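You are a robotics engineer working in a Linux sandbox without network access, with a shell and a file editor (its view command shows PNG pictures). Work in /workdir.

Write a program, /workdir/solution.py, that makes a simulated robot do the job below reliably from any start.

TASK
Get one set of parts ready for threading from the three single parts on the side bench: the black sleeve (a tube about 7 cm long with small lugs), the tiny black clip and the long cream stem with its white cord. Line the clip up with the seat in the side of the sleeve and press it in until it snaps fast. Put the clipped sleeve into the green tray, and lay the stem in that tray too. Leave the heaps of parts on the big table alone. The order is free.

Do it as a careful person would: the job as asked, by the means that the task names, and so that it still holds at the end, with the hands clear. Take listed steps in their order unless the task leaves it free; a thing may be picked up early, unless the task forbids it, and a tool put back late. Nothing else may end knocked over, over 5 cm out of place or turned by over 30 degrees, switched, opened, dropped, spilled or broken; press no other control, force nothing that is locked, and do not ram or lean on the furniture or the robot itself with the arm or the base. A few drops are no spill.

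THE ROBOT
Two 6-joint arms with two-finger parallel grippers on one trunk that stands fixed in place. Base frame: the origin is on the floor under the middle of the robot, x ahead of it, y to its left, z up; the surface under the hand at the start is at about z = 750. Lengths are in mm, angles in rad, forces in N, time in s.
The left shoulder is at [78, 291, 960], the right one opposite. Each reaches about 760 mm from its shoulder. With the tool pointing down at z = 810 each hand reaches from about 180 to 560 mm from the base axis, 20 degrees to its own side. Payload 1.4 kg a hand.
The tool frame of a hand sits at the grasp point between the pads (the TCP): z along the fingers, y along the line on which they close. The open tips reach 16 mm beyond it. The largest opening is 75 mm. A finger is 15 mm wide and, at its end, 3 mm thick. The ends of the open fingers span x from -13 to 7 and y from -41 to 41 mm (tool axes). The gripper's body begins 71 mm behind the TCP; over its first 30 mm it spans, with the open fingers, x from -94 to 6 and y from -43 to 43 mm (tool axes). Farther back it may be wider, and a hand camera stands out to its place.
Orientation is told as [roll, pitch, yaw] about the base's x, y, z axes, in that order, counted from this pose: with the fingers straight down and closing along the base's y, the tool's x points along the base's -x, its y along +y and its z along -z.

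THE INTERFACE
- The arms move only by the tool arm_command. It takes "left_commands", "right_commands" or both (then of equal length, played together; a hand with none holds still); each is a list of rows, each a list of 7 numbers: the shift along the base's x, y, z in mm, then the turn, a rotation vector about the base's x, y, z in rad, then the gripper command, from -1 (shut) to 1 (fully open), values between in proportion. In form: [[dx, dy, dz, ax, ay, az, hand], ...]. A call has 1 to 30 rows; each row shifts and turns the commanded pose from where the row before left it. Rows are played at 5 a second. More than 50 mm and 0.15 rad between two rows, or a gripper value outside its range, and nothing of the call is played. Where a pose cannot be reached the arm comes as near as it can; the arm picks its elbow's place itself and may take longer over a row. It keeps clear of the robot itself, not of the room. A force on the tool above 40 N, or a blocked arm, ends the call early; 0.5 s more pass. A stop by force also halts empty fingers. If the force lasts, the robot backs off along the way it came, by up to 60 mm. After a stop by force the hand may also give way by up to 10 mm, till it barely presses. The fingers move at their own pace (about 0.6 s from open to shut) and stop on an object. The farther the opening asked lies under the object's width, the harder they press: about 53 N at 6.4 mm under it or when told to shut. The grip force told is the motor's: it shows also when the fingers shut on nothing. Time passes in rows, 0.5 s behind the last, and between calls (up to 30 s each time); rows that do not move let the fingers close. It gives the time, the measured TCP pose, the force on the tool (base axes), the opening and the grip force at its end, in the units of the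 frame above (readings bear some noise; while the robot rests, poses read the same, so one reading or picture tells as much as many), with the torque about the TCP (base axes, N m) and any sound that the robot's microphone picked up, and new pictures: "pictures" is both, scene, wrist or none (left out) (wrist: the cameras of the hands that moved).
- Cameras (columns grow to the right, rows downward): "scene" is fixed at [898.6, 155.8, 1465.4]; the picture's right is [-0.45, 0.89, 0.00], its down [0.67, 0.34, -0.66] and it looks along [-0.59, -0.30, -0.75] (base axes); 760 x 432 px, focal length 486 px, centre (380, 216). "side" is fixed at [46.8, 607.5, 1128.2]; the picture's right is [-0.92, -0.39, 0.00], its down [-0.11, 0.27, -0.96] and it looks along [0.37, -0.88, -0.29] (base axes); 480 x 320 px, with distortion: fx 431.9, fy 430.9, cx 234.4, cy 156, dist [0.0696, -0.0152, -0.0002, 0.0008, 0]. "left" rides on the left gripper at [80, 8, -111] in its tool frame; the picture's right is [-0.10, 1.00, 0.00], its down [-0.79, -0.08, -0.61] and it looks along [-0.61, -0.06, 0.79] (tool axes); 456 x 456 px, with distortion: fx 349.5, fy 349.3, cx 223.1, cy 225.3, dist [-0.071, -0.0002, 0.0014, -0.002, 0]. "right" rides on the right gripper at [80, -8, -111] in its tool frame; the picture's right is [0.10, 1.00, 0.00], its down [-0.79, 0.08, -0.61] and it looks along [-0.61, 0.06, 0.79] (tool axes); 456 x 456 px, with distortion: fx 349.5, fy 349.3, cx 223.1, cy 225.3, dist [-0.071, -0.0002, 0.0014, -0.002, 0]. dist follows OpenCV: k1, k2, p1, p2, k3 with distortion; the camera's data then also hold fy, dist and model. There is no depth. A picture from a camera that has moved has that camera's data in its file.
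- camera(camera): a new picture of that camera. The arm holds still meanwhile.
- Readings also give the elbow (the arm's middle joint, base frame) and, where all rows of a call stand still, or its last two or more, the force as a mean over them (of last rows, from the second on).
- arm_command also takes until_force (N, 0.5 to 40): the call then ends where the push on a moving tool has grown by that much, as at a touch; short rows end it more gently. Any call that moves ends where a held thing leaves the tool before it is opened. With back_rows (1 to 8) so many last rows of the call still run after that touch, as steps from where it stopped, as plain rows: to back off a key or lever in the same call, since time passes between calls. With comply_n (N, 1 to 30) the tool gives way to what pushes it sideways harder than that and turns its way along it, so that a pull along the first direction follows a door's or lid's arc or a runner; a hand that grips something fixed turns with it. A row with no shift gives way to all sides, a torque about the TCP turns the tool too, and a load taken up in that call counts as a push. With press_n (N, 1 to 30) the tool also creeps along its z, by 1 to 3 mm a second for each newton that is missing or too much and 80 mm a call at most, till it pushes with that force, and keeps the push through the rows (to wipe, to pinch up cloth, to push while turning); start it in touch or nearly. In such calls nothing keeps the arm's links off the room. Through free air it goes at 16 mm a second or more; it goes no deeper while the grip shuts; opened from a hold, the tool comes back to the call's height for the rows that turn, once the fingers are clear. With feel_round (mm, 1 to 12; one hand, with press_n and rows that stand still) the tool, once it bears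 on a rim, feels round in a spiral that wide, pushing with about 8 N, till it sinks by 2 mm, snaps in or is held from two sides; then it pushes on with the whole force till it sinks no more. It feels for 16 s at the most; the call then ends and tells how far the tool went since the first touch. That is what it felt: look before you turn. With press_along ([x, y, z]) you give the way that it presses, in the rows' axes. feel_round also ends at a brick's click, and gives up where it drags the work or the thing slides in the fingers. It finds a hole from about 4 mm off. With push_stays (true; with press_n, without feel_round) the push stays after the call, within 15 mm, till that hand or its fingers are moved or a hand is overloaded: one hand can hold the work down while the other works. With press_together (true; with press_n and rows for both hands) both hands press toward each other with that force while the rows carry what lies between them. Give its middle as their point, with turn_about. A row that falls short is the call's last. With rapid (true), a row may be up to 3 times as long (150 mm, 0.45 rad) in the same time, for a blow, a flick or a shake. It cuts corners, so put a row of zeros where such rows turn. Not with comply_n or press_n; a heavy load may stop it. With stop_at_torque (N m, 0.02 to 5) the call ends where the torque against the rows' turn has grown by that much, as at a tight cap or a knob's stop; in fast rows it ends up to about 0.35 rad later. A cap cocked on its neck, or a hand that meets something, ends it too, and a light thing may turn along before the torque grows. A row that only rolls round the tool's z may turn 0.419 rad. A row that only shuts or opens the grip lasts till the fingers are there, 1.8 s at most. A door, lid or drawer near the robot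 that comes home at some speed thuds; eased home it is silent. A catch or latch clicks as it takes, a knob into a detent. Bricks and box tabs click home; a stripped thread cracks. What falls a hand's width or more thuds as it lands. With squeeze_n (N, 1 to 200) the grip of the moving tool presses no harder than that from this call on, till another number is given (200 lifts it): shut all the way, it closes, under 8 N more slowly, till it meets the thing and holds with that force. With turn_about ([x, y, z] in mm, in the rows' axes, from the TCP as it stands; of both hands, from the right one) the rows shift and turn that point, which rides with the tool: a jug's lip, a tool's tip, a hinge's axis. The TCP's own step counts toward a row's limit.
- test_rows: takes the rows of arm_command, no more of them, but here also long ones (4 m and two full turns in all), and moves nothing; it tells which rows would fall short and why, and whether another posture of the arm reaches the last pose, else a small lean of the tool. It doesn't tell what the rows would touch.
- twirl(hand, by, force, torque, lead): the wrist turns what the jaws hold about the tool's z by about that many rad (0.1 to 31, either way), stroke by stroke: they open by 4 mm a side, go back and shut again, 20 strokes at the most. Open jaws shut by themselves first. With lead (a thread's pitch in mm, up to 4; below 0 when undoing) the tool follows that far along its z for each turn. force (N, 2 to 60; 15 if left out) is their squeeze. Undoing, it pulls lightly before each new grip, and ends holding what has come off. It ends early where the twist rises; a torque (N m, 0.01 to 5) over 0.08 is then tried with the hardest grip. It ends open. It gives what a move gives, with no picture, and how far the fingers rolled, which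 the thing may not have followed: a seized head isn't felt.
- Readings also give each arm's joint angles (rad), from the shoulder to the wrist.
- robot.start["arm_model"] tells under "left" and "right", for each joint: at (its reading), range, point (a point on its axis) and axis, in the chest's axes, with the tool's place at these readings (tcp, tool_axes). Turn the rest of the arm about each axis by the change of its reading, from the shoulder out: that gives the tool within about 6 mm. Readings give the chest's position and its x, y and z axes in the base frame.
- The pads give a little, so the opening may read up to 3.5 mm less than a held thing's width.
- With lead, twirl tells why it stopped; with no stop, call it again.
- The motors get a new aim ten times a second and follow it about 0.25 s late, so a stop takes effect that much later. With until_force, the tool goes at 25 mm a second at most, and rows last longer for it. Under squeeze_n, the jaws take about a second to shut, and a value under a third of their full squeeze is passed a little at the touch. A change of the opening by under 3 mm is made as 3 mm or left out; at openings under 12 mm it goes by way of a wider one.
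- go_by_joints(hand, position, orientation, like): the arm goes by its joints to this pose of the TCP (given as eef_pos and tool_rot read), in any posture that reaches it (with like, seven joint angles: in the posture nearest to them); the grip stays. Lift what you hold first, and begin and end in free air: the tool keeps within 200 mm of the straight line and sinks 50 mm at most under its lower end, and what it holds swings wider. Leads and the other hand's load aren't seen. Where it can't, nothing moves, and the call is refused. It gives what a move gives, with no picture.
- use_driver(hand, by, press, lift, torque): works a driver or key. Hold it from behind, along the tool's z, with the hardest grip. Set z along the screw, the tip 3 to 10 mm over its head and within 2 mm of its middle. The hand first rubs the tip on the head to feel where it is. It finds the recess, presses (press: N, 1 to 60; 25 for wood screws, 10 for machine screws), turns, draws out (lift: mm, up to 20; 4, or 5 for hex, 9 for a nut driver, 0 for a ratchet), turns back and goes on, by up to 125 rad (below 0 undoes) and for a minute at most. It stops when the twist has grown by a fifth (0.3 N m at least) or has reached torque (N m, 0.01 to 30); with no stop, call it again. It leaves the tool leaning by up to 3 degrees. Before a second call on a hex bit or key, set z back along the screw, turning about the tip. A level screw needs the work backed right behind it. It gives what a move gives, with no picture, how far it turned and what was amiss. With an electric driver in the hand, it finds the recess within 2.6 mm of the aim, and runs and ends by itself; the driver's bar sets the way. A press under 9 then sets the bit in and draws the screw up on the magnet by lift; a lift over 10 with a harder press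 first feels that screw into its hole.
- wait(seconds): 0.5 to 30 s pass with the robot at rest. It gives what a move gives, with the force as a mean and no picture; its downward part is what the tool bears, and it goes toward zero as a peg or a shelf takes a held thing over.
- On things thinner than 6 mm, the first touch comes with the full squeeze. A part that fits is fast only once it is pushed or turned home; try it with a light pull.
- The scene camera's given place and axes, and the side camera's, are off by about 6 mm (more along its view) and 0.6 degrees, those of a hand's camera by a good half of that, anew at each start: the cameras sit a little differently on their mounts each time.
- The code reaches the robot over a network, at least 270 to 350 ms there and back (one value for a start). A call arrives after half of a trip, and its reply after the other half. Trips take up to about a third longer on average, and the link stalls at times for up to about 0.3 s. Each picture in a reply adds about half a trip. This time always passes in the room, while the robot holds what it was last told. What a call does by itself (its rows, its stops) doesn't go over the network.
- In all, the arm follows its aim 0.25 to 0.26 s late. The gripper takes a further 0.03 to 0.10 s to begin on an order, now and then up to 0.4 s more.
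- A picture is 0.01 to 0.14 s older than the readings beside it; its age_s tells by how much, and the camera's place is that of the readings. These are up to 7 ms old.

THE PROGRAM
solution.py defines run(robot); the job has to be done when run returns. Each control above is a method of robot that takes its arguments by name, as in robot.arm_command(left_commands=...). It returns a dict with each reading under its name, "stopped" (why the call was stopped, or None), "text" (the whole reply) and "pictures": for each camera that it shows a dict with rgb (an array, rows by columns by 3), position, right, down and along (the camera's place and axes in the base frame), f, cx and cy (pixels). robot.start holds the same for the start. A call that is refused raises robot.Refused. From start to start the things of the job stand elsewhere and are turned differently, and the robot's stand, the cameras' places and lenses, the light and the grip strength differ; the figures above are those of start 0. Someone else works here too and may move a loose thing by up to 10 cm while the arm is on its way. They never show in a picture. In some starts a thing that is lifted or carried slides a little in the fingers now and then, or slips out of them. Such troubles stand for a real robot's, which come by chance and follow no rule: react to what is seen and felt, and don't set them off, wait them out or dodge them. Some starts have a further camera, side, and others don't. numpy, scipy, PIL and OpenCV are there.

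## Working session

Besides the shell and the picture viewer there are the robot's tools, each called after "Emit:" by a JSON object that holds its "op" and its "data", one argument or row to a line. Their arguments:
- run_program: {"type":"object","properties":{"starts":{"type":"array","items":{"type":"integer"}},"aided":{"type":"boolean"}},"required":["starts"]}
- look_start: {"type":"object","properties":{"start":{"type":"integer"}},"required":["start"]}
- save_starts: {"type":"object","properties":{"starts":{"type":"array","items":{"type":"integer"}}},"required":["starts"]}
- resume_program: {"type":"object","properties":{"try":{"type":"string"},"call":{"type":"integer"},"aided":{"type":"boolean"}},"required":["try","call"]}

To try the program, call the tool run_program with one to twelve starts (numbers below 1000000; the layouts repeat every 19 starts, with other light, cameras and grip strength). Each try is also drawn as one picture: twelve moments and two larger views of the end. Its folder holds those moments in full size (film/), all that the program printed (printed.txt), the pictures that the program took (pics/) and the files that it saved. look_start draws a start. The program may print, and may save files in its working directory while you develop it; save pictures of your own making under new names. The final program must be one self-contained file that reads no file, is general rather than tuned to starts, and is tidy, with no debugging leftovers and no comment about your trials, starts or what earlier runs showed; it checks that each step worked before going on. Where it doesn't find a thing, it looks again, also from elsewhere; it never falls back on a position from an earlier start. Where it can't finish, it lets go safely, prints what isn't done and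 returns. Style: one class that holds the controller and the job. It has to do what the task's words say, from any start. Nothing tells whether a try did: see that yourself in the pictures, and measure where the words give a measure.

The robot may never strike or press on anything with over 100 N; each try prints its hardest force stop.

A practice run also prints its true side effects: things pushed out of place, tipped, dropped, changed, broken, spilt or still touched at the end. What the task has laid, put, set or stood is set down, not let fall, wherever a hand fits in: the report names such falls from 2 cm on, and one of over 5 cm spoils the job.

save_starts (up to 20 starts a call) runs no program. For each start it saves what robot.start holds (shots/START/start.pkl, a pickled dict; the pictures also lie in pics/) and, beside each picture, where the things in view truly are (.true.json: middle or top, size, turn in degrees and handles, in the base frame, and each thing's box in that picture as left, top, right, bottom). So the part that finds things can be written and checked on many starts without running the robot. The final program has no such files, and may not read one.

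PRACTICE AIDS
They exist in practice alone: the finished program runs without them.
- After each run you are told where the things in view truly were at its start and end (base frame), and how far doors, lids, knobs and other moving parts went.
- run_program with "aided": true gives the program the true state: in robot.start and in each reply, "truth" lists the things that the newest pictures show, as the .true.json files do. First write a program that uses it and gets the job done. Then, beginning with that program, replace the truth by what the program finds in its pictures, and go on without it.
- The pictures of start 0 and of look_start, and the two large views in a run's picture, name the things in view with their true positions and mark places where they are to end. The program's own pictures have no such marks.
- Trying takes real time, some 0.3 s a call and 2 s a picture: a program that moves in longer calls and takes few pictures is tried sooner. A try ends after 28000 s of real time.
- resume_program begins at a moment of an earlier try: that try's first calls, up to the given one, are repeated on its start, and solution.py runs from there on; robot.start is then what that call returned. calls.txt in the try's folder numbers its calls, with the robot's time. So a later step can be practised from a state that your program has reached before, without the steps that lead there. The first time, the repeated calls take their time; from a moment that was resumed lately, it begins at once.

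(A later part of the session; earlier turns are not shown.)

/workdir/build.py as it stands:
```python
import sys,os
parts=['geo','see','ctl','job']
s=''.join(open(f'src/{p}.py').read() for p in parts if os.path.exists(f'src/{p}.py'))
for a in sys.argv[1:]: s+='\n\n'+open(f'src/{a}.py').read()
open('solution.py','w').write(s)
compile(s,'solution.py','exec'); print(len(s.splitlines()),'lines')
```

```bash
cd /workdir && cat src/job.py
```

```text
    def log(self, *a, **k):
        pass

    def outlooks(self):
        """Pictures of the bench: first the scene camera's, then the hands' from above."""
        for self.arm in self.arms:
            self.park()
        yield self.overview()
        for self.arm in self.arms:
            inward = -np.sign(self.arm.pivots[0][1])
            for swing in (1.0, 0.5, 0.0):
                tip = np.r_[self.arm.pivots[0][:2], PARK_HEIGHT] + 340 * heading(inward * swing)
                self.travel(tip, attitude(inward * swing), tolerance=None)
                self.set_gap(FULL_GAP)
                yield self.look()
            self.park()

    def distance(self, pose):
        return min(np.linalg.norm(pose[:2] - arm.pivots[0][:2]) for arm in self.arms)

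    def search(self, name, find):
        """The first pose that find gives within reach, but for sightings that proved wrong before."""
        for number, self.view in enumerate(self.outlooks()):
            poses = [pose for pose in find(self.view) if self.distance(pose) < RANGES[name] and pose[0] > TRUNK_FRONT]
            for pose in poses[:2]:
                self.sightings[name] = Sighting(name, number, *np.round(pose[:2] / 20))
                if self.sightings[name] not in self.mistakes:
                    self.log("search", name, number, pose)
                    return pose
            if name in tray_contents(self.view) and self.sightings.get(name) not in self.mistakes:
                self.stowed.add(name)
                raise Setback(f"the {name} already lies in the tray")
        self.mistakes.clear()
        raise Setback(f"the {name} is nowhere to be seen")

    @contextlib.contextmanager
    def verifying(self, name):
        """Go after the last sighting of a thing; it counts as a mistake unless that works out."""
        self.mistakes.add(self.sightings[name])
        yield
        self.mistakes.remove(self.sightings[name])

    def search_part(self, name):
        return self.search(name, lambda view: find_black_parts(view)[name])

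    def recognise(self, view, name, expected, trust=0.1):
        """The pose of the sleeve or the clip in a hand's picture; trust favours the expected way round."""
        guesses = sorted(find_black_parts(view)[name], key=lambda pose: np.linalg.norm(pose[:2] - expected[:2]))
        for guess in guesses[:3] + [expected]:
            pose, score = max(fit_any_way(view, name, guess),
                              key=lambda fit: fit[1] * (1 + trust * np.cos(fit[0][5] - expected[5])))
            self.log("recognise", name, pose=pose, score=score, view=view)
            if score > 1 and np.linalg.norm(pose[:2] - expected[:2]) < 150:
                return pose
        raise Setback(f"the {name} is not where it seemed to be")

    def track(self, view, name, pose):
        """Fit a thing anew that was seen close by a moment ago."""
        near, wide = (fit_part(view, name, pose, reach) for reach in (8, 16))
        pose, score = wide if wide[1] > 1.1 * near[1] else near
        self.log("track", name, pose=pose, score=score, view=view)
        if score < 1:
            raise Setback(f"the {name} has gone from its place")
        return pose

    def hover(self, place, axes):
        """With open fingers, get a picture of a place from above; the hand is measured on the way."""
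        above = np.r_[place[:2], CRUISE] + 8 * axes[:, 0]
        for _ in range(12):
            if not self.reaches(above, axes, 20):
                above -= 10 * heading(self.bearing(above))
        self.travel(above, axes)
        self.set_gap(FULL_GAP)
        if self.arm.measured_at is None or np.linalg.norm(above - self.arm.measured_at) > 160:
            self.measure_hand()
        return self.look()

    def locate(self, name, guess):
        """Go and look where the sleeve or the clip is thought to lie; gives its pose as the hand sees it."""
        axes = self.grip_for(guess)[1]
        if axes is None or name == "clip":
            axes = attitude(self.bearing(guess[:3]))
        with self.verifying(name):
            return self.recognise(self.hover(guess, axes), name, guess, trust=0)

    # ------------------------------------------------------------ choosing poses

    def strain(self, tip, axes):
        """A cost for how far the arm has to stretch and twist to take a pose."""
        twist = abs(wrap(np.arctan2(-axes[1, 0], -axes[0, 0]) - self.bearing(tip)))
        stretched = np.linalg.norm(tip + axes @ (WRIST - TIP) - self.arm.pivots[1])
        return max(stretched, 300) + 4 * max(stretched - 470, 0) + 30 * twist + 2000 * max(twist - 1.8, 0)

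    def grip_for(self, pose):
        """The cost and the axes of the arm's best upright pose along the sleeve or the clip."""
        tip, options = pose[:3], []
        for axes in (attitude(pose[5]), attitude(pose[5] + np.pi)):
            if self.reaches(tip, axes) and self.reaches(tip + 35 * UP, axes):
                clear = clears_trunk(tip - 20 * UP, axes) and clears_tray(tip, axes, self.tray)
                options.append((self.strain(tip, axes) + CRAMPED * (not clear), axes))
        return min(options, key=lambda option: option[0], default=(np.inf, None))

    def plan_carry(self, pose, grips, rests, tray=None):
        """The arm's best way to take a thing to one of the rests.

        The hand has to stay off the walls of the tray, if its pose is given.
        """
        def feasible(options):
            rated = [(cost, self.strain(*in_hand(at, grip)), grip, at) for cost, grip, at in options]
            for cost, strain, grip, at in sorted(rated, key=lambda option: option[0] + option[1]):
                tip, axes = in_hand(at, grip)
                if (strain < CRAMPED and clears_trunk(tip, axes) and (tray is None or clears_tray(tip, axes, tray))
                        and self.reaches(tip + 55 * UP, axes) and self.reaches(tip, axes)):
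                    yield cost + strain, grip, at

        plans = []
        for cost, grip, _ in itertools.islice(feasible((cost, grip, pose) for cost, grip in grips), 40):
            plans += itertools.islice(feasible((cost + more, grip, rest) for more, rest in rests), 1)
        return Plan(*min(plans, key=lambda plan: plan[0], default=(np.inf, None, None)))

    def choose_arm(self, cost):
        """Take the arm for which the cost is least, and park the other."""
        costs = [cost() for self.arm in self.arms]
        best = int(np.argmin(costs))
        if np.isinf(costs[best]):
            self.set_caution(-5)
            raise Setback("neither arm can reach")
        self.arm = self.arms[1 - best]
        self.park()
        self.arm = self.arms[best]

    def set_caution(self, caution):
        for arm in self.arms:
            arm.caution = caution

    def along(self, pose):
        """Upright axes along a thing, turned as little as possible from the present ones."""
        yaw = yaw_and_lean(self.pose()[1])[0]
        return attitude(yaw + wrap(pose[5] - yaw, np.pi))

    # ------------------------------------------------------------ taking and setting down

    def holds(self):
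        return self.arm.grip == -1 and self.reading("finger_gap") > 1.8

    def clasp(self, name, least, most):
        """Shut the fingers and check that they hold something of the right width."""
        self.arm.taken_at = self.pose()
        self.set_gap(0)
        self.log("clasp", name, self.reading("finger_gap"), self.arm.taken_at[0])
        if not least < self.reading("finger_gap") < most:
            raise Setback(f"the fingers missed the {name}")

    def set_down(self, tip, axes, gap):
        """Lower what the hand holds till it rests, let go and lift the hand clear."""
        self.move(tip + 14 * UP, axes, step=8, tolerance=5)
        if not self.holds():
            raise Setback("the fingers have lost their load")
        self.touch_down(tip[2])
        self.set_gap(gap)
        self.rise(25)
        self.move(np.r_[tip[:2], CRUISE - 20], axes)

    def let_go(self):
        """After a setback: put back what the hand holds, or else just open it, and lift it clear."""
        def put_back():
            tip, axes = self.arm.taken_at
            self.travel(tip + 14 * UP, axes, max(tip[2] + 25, min(self.pose()[0][2], CRUISE)))
            self.set_down(tip, axes, 30)

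        def put_down():
            self.touch_down(min(self.pose()[0][2], TABLE + 30))

        def withdraw():
            self.set_gap(max(self.reading("finger_gap"), 30))
            self.move(self.pose()[0] + 45 * UP)

        for step in (put_back, put_down, withdraw):
            if step is withdraw or self.holds():
                with contextlib.suppress(Setback, self.robot.Refused):
                    step()

    # ------------------------------------------------------------ tray and stem

    def check_tray(self):
        if not tray_is_at(self.overview(), self.tray):
            raise Setback("the tray has been moved")

    def carry_tray(self, goals):
        """Lift the tray by its wall and set it down at the best of the goals."""
        self.choose_arm(lambda: self.plan_carry(self.tray, TRAY_GRIPS, goals).cost)
        _, grip, goal = self.plan_carry(self.tray, TRAY_GRIPS, goals)
        view = self.hover(*in_hand(self.tray, grip))
        self.check_tray()
        seen = refit_tray(view, self.tray)
        if seen is None:
            raise Setback("the hand does not see the tray's wall")
        self.log("tray", grip, seen - self.tray, goal - self.tray)
        seen[2] = TABLE
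        tip, axes = in_hand(seen, grip)
        self.set_gap(45)
        self.move(tip + 35 * UP, axes, step=12, tolerance=4)
        self.move(tip, axes, step=10, tolerance=4)
        self.clasp("tray", 1.8, 9)
        if self.tray_home is None:
            self.tray_home = self.tray
        self.move(tip + 22 * UP, axes, step=6, tolerance=5)
        tip, axes = in_hand(seen + goal - self.tray, grip)
        self.move(tip + 22 * UP, axes, step=10)
        self.set_down(tip, axes, 45)

    def places_aside(self, stem):
        """Places on bare wood, with their costs, where the tray frees the stem and can take it."""
        floor = np.array(list(itertools.product(range(-175, 176, 5), range(-105, 106, 5), [0])), float)
        taken, places = clutter(self.view) - UNSEEN, []
        for shift in itertools.product(range(-180, 181, 20), repeat=2):
            goal = self.tray + np.r_[shift, 0, 0, 0, 0]
            if box_distance(stretch(stem, 0, STEM_LENGTH), goal, TRAY_HALF).min() > 30:
                points = placed([floor], goal)[0]
                points = points[box_distance(points, self.tray, TRAY_HALF) > 12]
                places.append((3 * np.hypot(*shift) + 3 * (sample(self.view, taken, points) + UNSEEN).sum()
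                               + 8 * max(self.distance(goal) - 520, 0), goal))
        return [(cost + min(self.plan_stem(stem, goal).cost for self.arm in self.arms) / 4, goal)
                for cost, goal in sorted(places, key=lambda place: place[0])[:6]]

    def plan_stem(self, stem, tray):
        return self.plan_carry(stem, STEM_GRIPS, stem_rests(tray), tray)

    def stow_stem(self):
        """Lay the stem in the tray; if the tray stands on it or too far off, that is moved first."""
        stem = self.search("stem", find_stems)
        if (box_distance(stretch(stem, -20, STEM_LENGTH), self.tray, TRAY_HALF).min() < 12
                or self.distance(self.tray) > EASY_REACH
                or all(np.isinf(self.plan_stem(stem, self.tray).cost) for self.arm in self.arms)):
            return self.carry_tray(self.places_aside(stem))
        self.choose_arm(lambda: self.plan_stem(stem, self.tray).cost)
        axes = attitude(stem[5] + self.plan_stem(stem, self.tray).grip[4])
        with self.verifying("stem"):
            stems = find_stems(self.hover(max(stretch(stem, 15, 200), key=lambda point: point @ axes[:, 0]), axes))
            self.log("stem", *stems)
            if not stems:
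                raise Setback("the stem is not where it seemed to be")
        stem = stems[0] if np.cos(stems[0][5] - stem[5]) > 0 else end_for_end(stems[0])
        _, grip, rest = self.plan_stem(stem, self.tray)
        if grip is None:
            raise OutOfReach("the stem is out of reach")
        self.log("stem plan", grip, rest)
        self.take_stem(stem, grip)
        self.lay_stem(stem, rest, grip)

    def take_stem(self, stem, grip):
        tip, axes = in_hand(stem, grip)
        self.set_gap(34)
        self.travel(tip + 30 * UP, axes, CRUISE - 20)
        for seen in map(stem_pose, cream_stretches(self.look())):
            aside, askew = local(tip, seen)[1], wrap(seen[5] - stem[5], np.pi)
            if abs(aside) < 25 and abs(askew) < 0.25:
                break
        else:
            raise Setback("the stem has gone from its place")
        tip, axes = tip - aside * axes_of(seen)[:, 1], turn(askew * UP) @ axes
        self.move(tip + 14 * UP, axes, step=8, tolerance=5)
        self.touch_down(TABLE)
        self.clasp("stem", 3.5, 13)

    def lay_stem(self, stem, rest, grip):
        """Lift the stem till the cord hangs free, and bring it down head first: the cord trails into the tray."""
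        x, y, _ = local(rest[:3], self.tray)
        entry = in_tray(self.tray, -x, y - np.copysign(75, y), CORD_FREE - TABLE, 0, rest[5] - self.tray[5])
        ahead = np.r_[12 * heading(rest[5]), 0, 0, 0]
        low = raised(rest + ahead, 55)
        self.rise(25)
        for height in (60, 190):
            self.move(*self.leaned(raised(stem, height), grip), step=20)
        for tries_left in (2, 1, 0):
            self.move(*self.leaned(entry, grip), step=20)
            self.check_tray()
            self.move(*self.leaned(0.4 * entry + 0.6 * low, grip), step=15)
            self.move(*in_hand(low, grip), step=12, tolerance=8)
            place = self.place_by_walls(rest, grip)
            self.move(*in_hand(raised(place + ahead, 20), grip), step=10)
            if not (tries_left and cord_hangs_out(self.overview(), self.tray)):
                break
            self.log("cord out")
            self.move(*in_hand(low, grip), step=12)
        self.stem_in_tray = local(stretch(rest, -10, STEM_LENGTH + 10), self.tray)
        self.set_down(*in_hand(place, grip), 26)
        self.confirm_stowed("stem")

    def place_by_walls(self, rest, grip):
        """With a thing held over its rest, set that right by where the hand sees the tray's walls."""
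        seen = refit_tray(self.look(), self.tray)
        self.log("walls", None if seen is None else carried(rest, self.tray, seen) - rest)
        places = [] if seen is None else np.linspace(carried(rest, self.tray, seen), rest, 4)
        return next((place for place in places if self.reaches(*in_hand(raised(place, 20), grip), 5)), rest)

    def confirm_stowed(self, name):
        """Check with the hand's camera that the thing just set down lies in the tray."""
        self.set_gap(50)
        self.stowed |= {name} & tray_contents(self.look())
        self.log("stowed", name, name in self.stowed)

    def return_tray(self):
        self.carry_tray([(40 * short, self.tray_home - (short, 0, 0, 0, 0, 0)) for short in (0, 15)])

    # ------------------------------------------------------------ clip and sleeve

    def come_over(self, name, pose, travel_height=CRUISE):
        """Bring the fingertips over the sleeve or the clip and along it; gives its pose from there.

        Shut fingers keep a little to the side, so that they hide nothing.
        """
        for _ in range(3):
            axes = self.grip_for(pose)[1]
            if axes is None:
                raise OutOfReach(f"the {name} is out of reach")
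            above, aside = pose[:3] + 32 * UP - 8 * axes[:, 0], 22 * axes[:, 1] * (self.arm.grip == -1)
            tips = sorted((above + aside, above - aside), key=lambda tip: -box_distance(tip, self.tray, TRAY_HALF))
            self.travel(next((tip for tip in tips if self.reaches(tip, axes, 5)), above), axes, travel_height)
            expected, pose = pose, self.recognise(self.look(), name, pose)
            if np.linalg.norm(pose[:2] - expected[:2]) < 20 and abs(wrap(pose[5] - expected[5], np.pi)) < 0.3:
                return pose
        raise Setback(f"the {name} does not stay in its place")

    def pick_clip(self, clip):
        """Grip the clip a little above its foot; gives how far that stands out of the fingers."""
        clip = self.come_over("clip", clip)
        self.set_gap(20)
        self.move(clip[:3] + 9 * UP, self.along(clip), step=6)
        view = self.look()
        clip = self.track(view, "clip", clip)
        upright = self.along(clip)
        self.stroke(clip[:3] + 5 * UP - self.pose()[0], upright)
        self.arm.lead = self.lead()
        self.touch_down(TABLE)
        table = self.pose()[0][2]
        self.log("table", table)
        clip[:3] = on_plane(view, project(view, clip[:3]), table + CLIP_HEIGHT / 2)[0]
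        shift = (CLIP_FOOT + 0.5) * UP
        for _ in range(10):
            self.stroke(shift, upright)
            clip = self.track(self.look(), "clip", clip)
            tip, axes = self.pose()
            error = tip - np.r_[clip[:2], table + CLIP_FOOT]
            self.log("pick", error @ axes * (1, 1, -1), np.degrees(turn_between(axes, self.along(clip))))
            if (abs(error @ axes) < (1.8, 2.5, 0.6)).all():
                break
            shift = -0.7 * error
        else:
            raise Setback("the fingers would not settle at the clip")
        self.hold(0.7 * self.lead() + 0.3 * self.arm.rising)
        self.clasp("clip", 5, 8.5)
        foot = max(self.pose()[0][2] - table, 0)
        self.rise(25)
        return foot

    def clip_in_hand(self, foot):
        """The place of the held clip's foot in the tool's axes, seen in the slit between the fingers."""
        view, (tip, axes), gap = self.look(), self.pose(), self.reading("finger_gap")
        far, near = dark_stretch(view, tip + (foot - CLIP_HEIGHT) * axes[:, 2], axes[:, 0], 14)
        self.log("in hand", far, near, foot, gap)
        if not (5 < gap < 8.5 and 7 < near - far < 16):
            raise Setback("the clip is not rightly in the fingers")
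        return np.array([far + 5.2, 0, foot])

    def line_up(self, sleeve, foot, tolerance):
        """Set the clip's foot, at this place in the tool's axes, onto the seat; gives the sleeve's pose."""
        def error_now():
            tip, axes = self.pose()
            return tip + axes @ foot - sleeve[:3] - axes_of(sleeve) @ SEAT

        shift, height, touching, pushes = 9 * UP - error_now(), 5.5, False, []
        for count in range(16):
            self.stroke(shift, self.along(sleeve))
            pushes.append(self.reading("force")[2])
            if pushes[-1] > np.median(pushes[:3]) + 7:
                break
            view, (tip, axes) = self.look(), self.pose()
            view.hidden.append((CLIP[0] + foot - (0, 0, CLIP_HEIGHT / 2)) @ axes.T + tip)
            sleeve = self.track(view, "sleeve", sleeve)
            error = raw = error_now()
            if touching:
                ray = tip - view.eye
                error = error - ray * (error[2] - 0.4) / ray[2]
            aligned = (abs(error @ axes)[:2] < tolerance).all()
            self.log("seat", touching, error @ turn(sleeve[5] * UP), raw[2], np.degrees(turn_between(axes, self.along(sleeve))), self.reading("force")[2], np.sign(-axes[:,0]@heading(sleeve[5])))
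            if touching and aligned:
                return sleeve
            if touching:
                shift = -0.6 * error * (1, 1, 0)
                continue
            self.arm.lead = self.lead()
            shift = (height * UP - error) * (0.7 if count else 1)
            if aligned and abs(error[2] - height) < 2.5:
                shift[2], touching = -1.5 - error[2], True
        raise Setback("the hand would not line up with the seat")

    def press(self):
        """Press straight down, harder and harder, till a snap is heard; then ease off."""
        start, tip, heard = self.arm.aim, self.pose()[0], len(self.sounds)
        for force in range(6, 28, 3):
            jacobian = self.kinematics(self.reading("joint angles")[JOINTS])[2]
            lead = jacobian @ (jacobian.T @ np.r_[-force * UP, 0, 0, 0] / STIFFNESS)
            self.play(self.line(self.arm.aim, led(start, lead), 4))
            way = self.pose()[0] - tip
            self.log("push", force, way, self.reading("force"))
            if len(self.sounds) > heard or np.linalg.norm(way[:2]) > 3 or way[2] < -7:
                break
        self.play(self.line(self.arm.aim, start, 6))
        self.rise(25)

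    def clip_is_fast(self):
        """Whether the last thing heard of the clip was that it snapped in, not that it popped out."""
        return re.findall("snap|pop", " ".join(self.sounds))[-1:] == ["snap"]

    def snap_clip(self):
        """Lay the clip on the seat and press it in. A clip that lies there from before is pressed again."""
        sleeve = self.search_part("sleeve")
        try:
            clip = self.search_part("clip")
        except Setback:
            if not self.clip_was_seated:
                raise
            return self.press_again(sleeve)
        if all(self.grip_for(sleeve)[0] > CRAMPED or np.isinf(self.grip_for(clip)[0]) for self.arm in self.arms):
            with self.verifying("clip"):
                self.choose_arm(lambda: self.grip_for(clip)[0])
            return self.carry_sleeve(sleeve, self.places_on_table(self.locate("clip", clip)))
        self.choose_arm(lambda: max(self.grip_for(sleeve)[0], self.grip_for(clip)[0]))
        sleeve, clip = self.locate("sleeve", sleeve), self.locate("clip", clip)
        if np.isinf(self.grip_for(sleeve)[0]):
            raise OutOfReach("the sleeve is out of reach")
        foot = self.pick_clip(clip)
        self.clip_in_hand(foot)
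        sleeve = self.come_over("sleeve", sleeve, TABLE + 35)
        sleeve = self.line_up(sleeve, self.clip_in_hand(foot), (1.0, 1.0))
        self.hold((self.arm.lead + self.arm.rising) / 2)
        self.clip_was_seated = True
        self.set_gap(25)
        self.rise(12)
        self.log("after", "open")
        self.press_clip(sleeve)

    def press_clip(self, sleeve):
        """Press on the clip that lies on the seat, with the tips of both fingers."""
        self.set_gap(PRESS_GAP)
        for _ in range(2):
            sleeve = self.line_up(sleeve, np.array([0, 0, CLIP_HEIGHT]), (1.5, 1.0))
            self.press()
            self.log("after", "press")
            if self.clip_is_fast():
                return
        raise Setback("the clip did not snap")

    def press_again(self, sleeve):
        self.choose_arm(lambda: self.grip_for(sleeve)[0])
        self.press_clip(self.come_over("sleeve", self.locate("sleeve", sleeve)))

    def places_on_table(self, near):
        """Poses for the sleeve on bare wood between the arms, with costs that grow with the way to near."""
        bare, around = ~clutter(self.view), box(range(-50, 51, 10), range(-50, 51, 10), (0,))
        spots = [np.array([x, y, TABLE + SLEEVE_RADIUS]) for x in range(260, 421, 40) for y in range(-200, 201, 40)]
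        return [(2000 + 3 * np.linalg.norm(spot[:2] - near[:2]), np.r_[spot, 0, 0, yaw])
                for spot in spots
                if box_distance(spot, self.tray, TRAY_HALF) > 120 and sample(self.view, bare, spot + around).all()
                for yaw in np.arange(4) * np.pi / 2]

    def stow_sleeve(self):
        """Put the sleeve on a free spot of the tray's floor, or else nearer to it for the other arm."""
        sleeve, rests = self.search_part("sleeve"), []
        free = ~grown(~self.view.green | thin_and_white(self.view), 2)
        around = box(range(-40, 41, 5), range(-20, 21, 5), (-SLEEVE_RADIUS,))
        for cost, rest in sleeve_rests(self.tray):
            points = placed([around], rest)[0]
            if self.stem_in_tray is not None:
                stem = placed([self.stem_in_tray], self.tray)[0]
                cost += 40 * max(25 - box_distance(stem, rest, (36, 20)).min(), 0)
            rests.append((cost + 6000 * (1 - sample(self.view, free, points).mean()), rest))
        self.carry_sleeve(sleeve, rests + self.places_on_table(self.tray))
        self.confirm_stowed("sleeve")

    def carry_sleeve(self, sleeve, rests):
        """Take the sleeve by its thick end and set it down at the best of the rests."""
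        self.choose_arm(lambda: self.plan_carry(sleeve, SLEEVE_GRIPS, rests, self.tray).cost)
        sleeve = self.locate("sleeve", sleeve)
        _, grip, rest = self.plan_carry(sleeve, SLEEVE_GRIPS, rests, self.tray)
        if grip is None:
            raise OutOfReach("the sleeve is out of reach")
        self.log("sleeve plan", grip, rest)
        tip, axes = in_hand(sleeve, grip)
        self.set_gap(40)
        self.travel(tip + 35 * UP, axes)
        seen = self.recognise(self.look(), "sleeve", sleeve)
        if np.linalg.norm(seen[:2] - sleeve[:2]) > 25 or abs(wrap(seen[5] - sleeve[5])) > 0.3:
            raise Setback("the sleeve has gone from its place")
        tip, axes = in_hand(seen * (1, 1, 1, 0, 0, 1), grip)
        self.move(tip + 18 * UP, axes, step=8, tolerance=3)
        self.move(tip + 4 * UP, axes, step=5)
        self.touch_down(TABLE)
        self.clasp("sleeve", 11, 24)
        self.rise(25)
        tip, axes = in_hand(rest, grip)
        self.travel(tip + 55 * UP, axes, tip[2] + 60)
        self.check_tray()
        place = self.place_by_walls(rest, grip) if box_distance(rest[:3], self.tray, TRAY_HALF) < 0 else rest
        self.move(*in_hand(raised(place, 55), grip), step=12)
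        self.set_down(*in_hand(place, grip), 32)

    # ------------------------------------------------------------ the job

    def find_tray(self):
        """Find the tray anew. As it stands on the table, it also tells how high the scene camera truly is."""
        tray = self.search("tray", find_trays)
        if self.sightings["tray"].outlook == 0:
            self.scene_drop += tray[2] - TABLE
        tray[2] = TABLE
        if self.tray is not None:
            tray[5] = self.tray[5] + wrap(tray[5] - self.tray[5], np.pi)
        if self.tray_home is not None and np.linalg.norm(tray[:2] - self.tray_home[:2]) < 28:
            self.tray_home = None
        self.tray = tray

    def left_to_do(self):
        """The steps that are not done, in their order, each with what is lacking."""
        steps = {self.stow_stem: "stem" not in self.stowed and "the stem is not in the tray",
                 self.return_tray: self.tray_home is not None and "the tray is not back in its place",
                 self.snap_clip: not self.clip_is_fast() and "the clip is not fast in the sleeve",
                 self.stow_sleeve: "sleeve" not in self.stowed and "the sleeve is not in the tray"}
        if self.tray_home is not None and self.distance(self.tray_home) > EASY_REACH:
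            steps[self.return_tray] = steps.pop(self.return_tray)
        return {step: lack for step, lack in steps.items() if lack}

    def work(self):
        tries = collections.Counter()
        for _ in range(36):
            try:
                self.find_tray()
                self.log("left", *self.left_to_do().values())
                steps = [step for step in self.left_to_do()
                         if tries[step] < 8 and (step != self.stow_sleeve or self.clip_is_fast())]
                if not steps:
                    break
                tries[steps[0]] += 1
                steps[0]()
                self.set_caution(0)
            except (Setback, self.robot.Refused) as setback:
                print(f"Setback: {setback}.")
                self.arm.caution += 15 * isinstance(setback, OutOfReach)
                self.let_go()
        lacks = self.left_to_do().values()
        print(f"Not done: {'; '.join(lacks)}." if lacks else "Done.")
```

```bash
cd /workdir && cat src/see.py; python3 build.py dev x6
```

```text
# ---------------------------------------------------------------- pictures

def make_view(picture):
    """A picture with its camera model and the colour measures that tell the things apart."""
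    u, _, vt = np.linalg.svd(np.array([picture["right"], picture["down"], picture["along"]], float).T)
    matrix = np.array([[picture["f"], 0, picture["cx"]],
                       [0, picture.get("fy", picture["f"]), picture["cy"]], [0, 0, 1]], float)
    rgb = cv2.GaussianBlur(np.asarray(picture["rgb"], np.float32), (0, 0), 0.6)
    r, g, b = np.log(cv2.GaussianBlur(rgb, (0, 0), 0.8) + 8).transpose(2, 0, 1)
    ridge = cv2.morphologyEx(r, cv2.MORPH_TOPHAT, disc(21)) > 0.3
    return SimpleNamespace(
        eye=np.array(picture["position"], float), axes=u @ vt, matrix=matrix,
        lens=np.array(picture.get("dist", [0] * 5), float), size=np.array(rgb.shape[1::-1]), hidden=[],
        rgb=rgb, warm=rgb @ np.float32([1, 0.2, -0.35]), orange=rgb @ np.float32([1, 0, -0.8]),
        bright=g, yellow=2 * g - r - b, green=(g - r > 0.12 + 0.1 * ridge) & (g - b > 0.05),
        wood=(r - g > np.clip(0.4 * np.percentile(r - g, 85), 0.04, 0.12)) & (g - b > 0.08))


def project(view, points):
    q = (np.atleast_2d(points) - view.eye) @ view.axes
    x, y = (q[:, :2] / np.maximum(q[:, 2:], 5)).T.clip(-1.5, 1.5)
    k1, k2, p1, p2, k3 = view.lens
    r = x * x + y * y
    bent = np.c_[x * k + 2 * p1 * x * y + p2 * (r + 2 * x * x), y * k + p1 * (r + 2 * y * y) + 2 * p2 * x * y]
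    return bent * np.diag(view.matrix)[:2] + view.matrix[:2, 2]


def on_plane(view, pixels, z):
    flat = cv2.undistortPoints(np.array(pixels, float).reshape(-1, 1, 2), view.matrix, view.lens)[:, 0]
    rays = np.c_[flat, np.ones(len(flat))] @ view.axes.T
    return view.eye + rays * ((z - view.eye[2]) / np.minimum(rays[:, 2:], -1e-3))


def silhouette(view, parts):
    mask = np.zeros(view.size[::-1], np.uint8)
    for part in parts:
        cv2.fillConvexPoly(mask, cv2.convexHull(project(view, part).round().astype(np.int32)), 1)
    return mask


def disc(diameter):
    return cv2.getStructuringElement(cv2.MORPH_ELLIPSE, (int(diameter) | 1,) * 2)


def grown(mask, pixels):
    return cv2.dilate(mask.astype(np.uint8), disc(2 * pixels + 1)) > 0


def pixels_per_mm(view):
    return view.matrix[0, 0] / max(view.eye[2] - TABLE, 100)


def patches(view, mask, z, ground, whole=False):
    """The mask's connected patches that have the ground round them, measured on a level plane."""
    count, labels, stats, _ = cv2.connectedComponentsWithStats(mask.astype(np.uint8))
    for k in range(1, count):
        left, top, width, height, area = stats[k]
        if area < 5 or (whole and min(left, top, *(view.size - (left + width, top + height))) < 2):
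            continue
        window = np.s_[max(top - 8, 0):top + height + 8, max(left - 8, 0):left + width + 8]
        own = labels[window] == k
        ring = grown(own, 6) & ~grown(own, 3)
        if ground[window][ring].mean() < 0.55:
            continue
        rows, columns = np.nonzero(labels == k)
        points = on_plane(view, np.c_[columns, rows], z)
        spread, directions = np.linalg.eigh(np.cov(points[:, :2].T))
        yield SimpleNamespace(
            points=points, middle=points.mean(0), yaw=np.arctan2(directions[1, 1], directions[0, 1]),
            length=np.sqrt(12 * spread[1]), width=np.sqrt(12 * max(spread[0], 0)), pixels=(rows, columns))


def find_black_parts(view):
    """Poses at which the picture may show the sleeve and the clip, the likeliest first."""
    shade = view.orange / np.maximum(
        cv2.morphologyEx(view.orange, cv2.MORPH_CLOSE, disc(34 * pixels_per_mm(view))), 10)
    mask = (shade < 0.58) & ~grown(silhouette(view, view.hidden) | view.green, 2)
    found = {"sleeve": [], "clip": []}
    for patch in patches(view, mask, TABLE + 5, view.wood, whole=True):
        for name, length, width, z in (("sleeve", 72, 20, SLEEVE_RADIUS), ("clip", 12, 8.5, CLIP_HEIGHT / 2)):
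            misfit = (np.hypot(np.log(patch.length / length), 0.7 * np.log((patch.width + 1) / (width + 1)))
                      + 0.5 * shade[patch.pixels].min())
            if misfit < (0.45 if name == "sleeve" else 0.8):
                middle = on_plane(view, project(view, patch.middle), TABLE + z)[0]
                found[name].append((misfit, np.r_[middle, 0, 0, patch.yaw]))
    return {name: [pose for _, pose in sorted(hits, key=lambda hit: hit[0])] for name, hits in found.items()}


def sample(view, image, points):
    """The image's values where the picture shows these points; zero beyond its edges."""
    pixels = project(view, points.reshape(-1, 3))
    return map_coordinates(image, pixels.T[::-1], float, order=1).reshape(points.shape[:-1])


def cream_stretches(view):
    """The two ends of each straight cream-coloured stretch on the wood, the longest first."""
    scale = pixels_per_mm(view)
    yellow = np.where(grown(view.green, 2), np.percentile(view.yellow, 25), view.yellow)
    bright, yellow, blue = (
        cv2.morphologyEx(cv2.GaussianBlur(image, (0, 0), max(0.5, scale)), cv2.MORPH_TOPHAT, disc(22 * scale))
        for image in (view.bright, yellow, np.log(view.rgb[..., 2] + 8)))
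    glare = cv2.morphologyEx(np.uint8((view.rgb[..., 1] > 238) & (blue > 0.1)), cv2.MORPH_OPEN, disc(4 * scale + 1))
    mask = ((bright > 0.17) & (yellow > 0.045) | (glare > 0)) & ~grown(silhouette(view, view.hidden) | view.green, 2)
    stretches = []
    for patch in sorted(patches(view, mask, TABLE + STEM_RADIUS, view.wood), key=lambda patch: -patch.length):
        if 35 < patch.length < 260 and patch.width < min(18, patch.length / 3):
            along = (patch.points - patch.middle) @ heading(patch.yaw)
            stretches.append(patch.middle + np.outer([along.min(), along.max()], heading(patch.yaw)))
    return stretches


def breadth(view, pose, start, end):
    """A measure of how broad the bright thing is that lies along this part of the pose's x axis."""
    across = np.outer(np.linspace(-12, 12, 49), heading(pose[5] + np.pi / 2))
    profile = sample(view, view.rgb[..., 1], stretch(pose, start, end)[:, None] + across).mean(0)
    return np.maximum(profile / max(profile[:3].mean(), profile[-3:].mean(), 1) - 1, 0).sum() + 1e-6


def find_stems(view):
    """Poses at which the picture may show the stem; one of its ends has to lie in the open.

    The head is broader than the shaft and ends in the thin cord; the other end goes on in the white tip.
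    """
    lit = cv2.morphologyEx(view.bright, cv2.MORPH_CLOSE, disc(22 * pixels_per_mm(view)))
    open_ground = (lit > np.percentile(view.bright, 75) - 0.9) & ~grown(silhouette(view, view.hidden) | view.green, 2)
    stems = []
    for ends in cream_stretches(view):
        shaft, verdicts = min(np.linalg.norm(ends[1] - ends[0]) - 25, 35), []
        for pose in (stem_pose(ends), stem_pose(ends[::-1])):
            if sample(view, open_ground, stretch(pose, -13, 0)).min() > 0.5:
                step = breadth(view, pose, 3, 22) - breadth(view, pose, -18, -5)
                headness = np.clip(step / breadth(view, pose, shaft, shaft + 20) - 0.62, -0.4, 0.5)
                verdicts.append((abs(headness), pose if headness > 0 else end_for_end(pose)))
        if verdicts:
            stems.append(max(verdicts, key=lambda verdict: verdict[0])[1])
    return stems


def fit_tray(view, patch, guesses):
    """Fit the tray to a green patch, from the first of the guesses that cover it best; gives its pose or None."""
    shown = silhouette(view, view.hidden) == 0

    def overlap(pose):
        covered = silhouette(view, placed(TRAY, pose)) > 0
        return np.count_nonzero(covered & patch & shown) / max(np.count_nonzero((covered | patch) & shown), 1)

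    image = 200 - 160 * cv2.GaussianBlur(view.green.astype(np.float32), (0, 0), 1.0)
    overlaps = np.array([overlap(guess) for guess in guesses])
    guess = guesses[np.argmax(overlaps > overlaps.max() - 0.012)]
    pose, share = fit_outline(view, image, lambda pose: placed(TRAY, pose), guess, (8, 8, 3, 0, 0, 0.1), 25, step=4)
    return pose if share > 0.3 and overlap(pose) > 0.65 else None


def find_trays(view):
    """The pose of the tray in a list, if the picture shows at least one end of it."""
    mask = cv2.morphologyEx(view.green.astype(np.uint8), cv2.MORPH_OPEN, disc(5))
    _, labels, stats, _ = cv2.connectedComponentsWithStats(mask)
    for k in 1 + np.argsort(-stats[1:, cv2.CC_STAT_AREA])[:2]:
        points, guesses = on_plane(view, np.argwhere(labels == k)[::7, ::-1], TABLE + TRAY_HEIGHT)[:, :2], []
        for yaw in np.arange(0, np.pi, np.pi / 24):
            axes = turn(yaw * UP)[:2, :2]
            low, high = (points @ axes).min(0) + TRAY_HALF + 5, (points @ axes).max(0) - TRAY_HALF - 5
            guesses += [np.r_[axes @ middle, TABLE + 2, 0, 0, yaw] for middle in itertools.product(*zip(low, high))]
        if (pose := fit_tray(view, labels == k, guesses)) is not None:
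            return [pose]
    return []


def refit_tray(view, tray):
    """The tray's pose as a hand's picture of its nearest walls shows it, or None."""
    shifts = sorted(box(*[range(-36, 37, 9)] * 2, (0,)) @ axes_of(tray).T, key=np.linalg.norm)
    return fit_tray(view, view.green, [tray + np.r_[shift, 0, 0, 0] for shift in shifts])


def tray_is_at(view, pose):
    """Whether the picture shows next to no green outside this pose of the tray, and no wood inside it."""
    figure, margin = silhouette(view, placed(TRAY, pose)) > 0, 14 * pixels_per_mm(view)
    brown = view.wood & (view.orange > 0.5 * view.rgb[..., 0])
    wrong = (view.green & ~grown(figure, margin)) | (brown & ~grown(~figure, margin))
    wrong = cv2.morphologyEx(wrong.astype(np.uint8), cv2.MORPH_OPEN, disc(5))
    return wrong.sum() <= 0.03 * figure.sum()


def thin_and_white(view):
    blue = view.rgb[..., 2]
    return cv2.morphologyEx(blue, cv2.MORPH_TOPHAT, disc(7)) > 0.17 * blue


def clutter(view):
    """Where the picture shows something other than wood or the tray, the thin white cord included."""
    return grown((thin_and_white(view) | ~view.wood) & ~grown(view.green, 3), 4)


def cord_hangs_out(view, tray):
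    """Whether the picture shows a thin white line that runs from the tray out over the wood."""
    dark = view.bright < np.percentile(view.bright, 75) - 0.9
    mask = thin_and_white(view) & ~grown(silhouette(view, view.hidden + placed(TRAY, tray)) | dark, 3)
    return any(patch.length > 35 and box_distance(patch.points, tray, TRAY_HALF).max() < 220
               and box_distance(patch.points, tray, TRAY_HALF).min() < 70
               for patch in patches(view, grown(mask, 1), TABLE, view.wood))


def tray_contents(view):
    """The names of the things that the picture shows with the tray's green round them."""
    green = cv2.morphologyEx(view.green.astype(np.uint8), cv2.MORPH_OPEN, disc(5))
    if not green.any():
        return set()
    red, shade, _ = (view.rgb / np.median(view.rgb[view.green], 0)).transpose(2, 0, 1)
    inside = cv2.morphologyEx(green, cv2.MORPH_CLOSE, disc(30 * pixels_per_mm(view)), borderValue=0) > 0
    inside &= ~view.green & ~grown(silhouette(view, view.hidden), 3)
    names = set()
    for name, mask, length, width in (("sleeve", shade < 0.6, 40, 10), ("stem", red > 1.35, 60, 4)):
        for patch in patches(view, grown(mask & inside, 1), TABLE + 6, view.green):
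            if patch.length > length and patch.width > width:
                names.add(name)
    return names


def grain(view):
    """The fine pattern of the wood, and where the picture shows it well."""
    level = np.log(view.rgb.sum(2) + 20)
    pattern = level - cv2.GaussianBlur(level, (0, 0), 5)
    usable = ~grown(~view.wood | (silhouette(view, view.hidden) > 0), 12)
    return (128 + 1200 * pattern).clip(0, 255).astype(np.uint8), usable


def fit_tilt(first, second):
    """The turn that sets two views right, from how the table's grain moves between them, or None."""
    (pattern, usable), (other, other_usable) = grain(first), grain(second)
    rows, columns = np.indices(pattern.shape)
    ground = on_plane(first, np.c_[columns.ravel(), rows.ravel()], TABLE)
    lookup = project(second, ground).astype(np.float32).reshape(*pattern.shape, 2)
    usable &= cv2.remap(other_usable.astype(np.uint8), lookup, None, cv2.INTER_NEAREST) > 0
    usable &= np.linalg.norm(ground - first.eye, axis=1).reshape(pattern.shape) < 2 * (first.eye[2] - TABLE)
    other = cv2.remap(other, lookup, None, cv2.INTER_LINEAR)
    marks = cv2.goodFeaturesToTrack(pattern, 400, 0.002, 9, blockSize=9,
                                    mask=cv2.erode(usable.astype(np.uint8), disc(21), borderValue=0))
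    if marks is None:
        return None
    there = cv2.calcOpticalFlowPyrLK(pattern, other, marks, None, winSize=(25, 25), maxLevel=2)[0]
    back = cv2.calcOpticalFlowPyrLK(other, pattern, there, None, winSize=(25, 25), maxLevel=2)[0]
    sure = np.linalg.norm(back - marks, axis=2)[:, 0] < 0.5
    if sure.sum() < 25:
        return None
    rays = on_plane(first, marks[sure], TABLE) - first.eye
    pixels = project(second, on_plane(first, there[sure], TABLE))
    spread = np.array([0.08, 0.08, 8, 0.01, 0.01, 0.01, 0.07, 0.07, 0.07])

    def misfit(values):
        x = values * spread
        normal = turn((x[0], x[1], 0)) @ UP
        points = rays * ((TABLE + x[2] - first.eye[2]) / (rays @ normal))[:, None]
        moved = (points - turn(x[6:]) @ (second.eye - first.eye)) @ turn(x[3:6]) + second.eye
        return np.r_[(project(second, moved) - pixels).ravel(), 0.3 * values]

    fit = least_squares(misfit, np.zeros(9), loss="soft_l1", f_scale=1)
    fit = least_squares(misfit, fit.x, loss="cauchy", f_scale=0.3)
    if (np.hypot(*fit.fun[:-9].reshape(-1, 2).T) < 0.7).sum() < 25:
        return None
    return -(fit.x * spread)[[0, 1, 8]]


def outside(polygon, pixels):
    """How far each pixel lies outside a convex polygon."""
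    edges = np.roll(polygon, -1, 0) - polygon
    normals = np.c_[edges[:, 1], -edges[:, 0]] / np.maximum(np.hypot(*edges.T), 1e-9)[:, None]
    return (pixels @ normals.T - (normals * polygon).sum(1)).max(1)


def outline(view, parts, step):
    """Visible samples of the parts' common outline: two corner numbers, a blend and the normal."""
    pixels = [project(view, part) for part in parts]
    hulls = [cv2.convexHull(p.astype(np.float32), returnPoints=False)[:, 0] for p in pixels]
    polygons = [p[hull] for p, hull in zip(pixels, hulls)]
    covers = [cv2.convexHull(project(view, part).astype(np.float32))[:, 0] for part in view.hidden]
    samples, first = [], 0
    for polygon, hull, part in zip(polygons, hulls, parts):
        edges = np.roll(polygon, -1, 0) - polygon
        lengths = np.hypot(*edges.T)
        marks = np.r_[0, np.cumsum(lengths)]
        arc = np.arange(step / 2, marks[-1], step)
        i = np.searchsorted(marks, arc) - 1
        blend = (arc - marks[i]) / lengths[i]
        at = polygon[i] + edges[i] * blend[:, None]
        normals = np.c_[edges[i, 1], -edges[i, 0]] / lengths[i, None]
        seen = ((at > 4) & (at < view.size - 5)).all(1)
        for other in polygons:
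            if other is not polygon:
                seen &= (outside(other, at) > 0) & (outside(other, at + 2 * normals) > 0.5)
        for cover in covers:
            seen &= (outside(cover, at) > 2.5) & (outside(cover, at + 3 * normals) > 2.5)
        samples.append(np.c_[first + hull[i], first + np.roll(hull, -1)[i], blend, normals][seen])
        first += len(part)
    samples = np.vstack(samples)
    return samples[:, 0].astype(int), samples[:, 1].astype(int), samples[:, 2:3], samples[:, 3:]


def nearest_edges(image, at, normals, reach):
    """Distance along each normal to the best dark-to-bright edge, and that edge's strength."""
    steps = np.arange(-reach - 1, reach + 1.01, 0.5)
    profile = 0
    for side in (-0.7, 0, 0.7):
        p = (at + side * normals[:, ::-1] * (-1, 1))[:, None] + steps[:, None] * normals[:, None]
        profile = profile + map_coordinates(image, [p[..., 1], p[..., 0]], order=1, mode="nearest") / 3
    slope, steps = profile[:, 2:] - profile[:, :-2], steps[1:-1]
    merit = slope / np.sqrt(np.maximum(profile[:, 1:-1], 0) + 40) * np.exp(-0.3 * (steps / reach) ** 2)
    i = np.argmax(merit[:, 1:-1], 1) + 1
    before, peak, after = (slope[np.arange(len(at)), i + k] for k in (-1, 0, 1))
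    between = 0.5 * (before - after) / np.minimum(before - 2 * peak + after, -1e-6)
    return steps[i] + 0.5 * between.clip(-1, 1), peak


def fit_outline(view, image, shape, guess, spread, reach, step=1.5, keep=None):
    """Fit the parameters of shape to a dark figure's edges; gives them and the share that fits.

    spread is how far each parameter may be off the guess, reach how many pixels the outline may be.
    """
    guess, spread = np.array(guess, float), np.array(spread, float)
    free, x = np.nonzero(spread)[0], guess.copy()
    for radius in [r for r in (40, 25, 16, 12, 8, 5, 3, 2, 2) if r <= reach]:
        a, b, blend, normals = outline(view, shape(x), step)

        def pixels(values):
            corners = np.vstack(shape(values))
            return project(view, corners[a] * (1 - blend) + corners[b] * blend)

        if len(a) and keep:
            kept = keep(pixels(x))
            a, b, blend, normals = a[kept], b[kept], blend[kept], normals[kept]
        if len(a) < 8:
            return guess, 0.0
        at = pixels(x)
        gaps, strength = nearest_edges(image, at, normals, radius)
        trust = ((strength - 2) / 8).clip(0, 1)
        slopes = np.array([((pixels(x + 1e-3 * np.diag(spread)[j]) - at) * normals).sum(1) * 1e3 for j in free]).T
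        move = np.zeros(len(free))
        for softness in (radius, radius / 2, radius / 3, max(radius / 5, 0.5), max(radius / 5, 0.5)):
            weight = 1.5 * trust / (1 + ((gaps - slopes @ move) / softness) ** 2) ** 2
            move = np.linalg.solve(slopes.T @ (slopes * weight[:, None]) + np.eye(len(free)),
                                   slopes.T @ (weight * gaps) - (x - guess)[free] / spread[free])
        x[free] += move * spread[free]
    return x, float(np.mean((abs(gaps - slopes @ move) < 1) * trust))


def fit_part(view, name, guess, reach):
    """Fit the sleeve or the clip as it lies; gives its pose and a score that is above 1 for a fair fit.

    White highlights on the sleeve are dimmed first. The clip is too small to tell its own height.
    """
    if name == "clip":
        pose, share = fit_outline(view, view.warm, lambda pose: placed(CLIP, pose), guess,
                                  (10, 10, 0, 0, 0, 0.2), reach)
        return pose, share / 0.22
    tint = view.warm[view.wood].sum() / max(view.orange[view.wood].sum(), 1)
    pose, share = fit_outline(view, np.minimum(view.warm, 1.3 * tint * view.orange), lambda pose: placed(SLEEVE, pose),
                              guess * (1, 1, 1, 0.6, 0, 1), (10, 10, 3, 0.05, 0, 0.2), reach)
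    pose[:3] += (view.eye - pose[:3]) * BLUR_DEPTH / (view.eye[2] - pose[2])
    return pose, share / 0.48


def fit_any_way(view, name, guess):
    """Fits of the sleeve or the clip that begin from a rough guess, turned and shifted in several ways."""
    if name == "clip":
        return [fit_part(view, name, guess + (0, 0, 0, 0, 0, yaw), 5) for yaw in np.arange(4) * np.pi / 4]
    return [fit_part(view, name, guess + np.r_[aside * axes_of(guess)[:, 1], 0, 0, flip], 16)
            for aside in (0, -3, 3) for flip in FLIPS]


def dark_stretch(view, origin, direction, reach):
    """Where along a line the wood is hidden by something: from and to, counted from origin."""
    steps = np.arange(-reach, reach, 0.1)
    profile = sample(view, view.orange, origin + np.outer(steps, direction))
    slope = profile[8:] - profile[:-8]
    return steps[4 + slope.argmin()], steps[4 + slope.argmax()]


def near_tips(pixels):
    return pixels[:, 1] < pixels[:, 1].min() + 38
1492 lines
```

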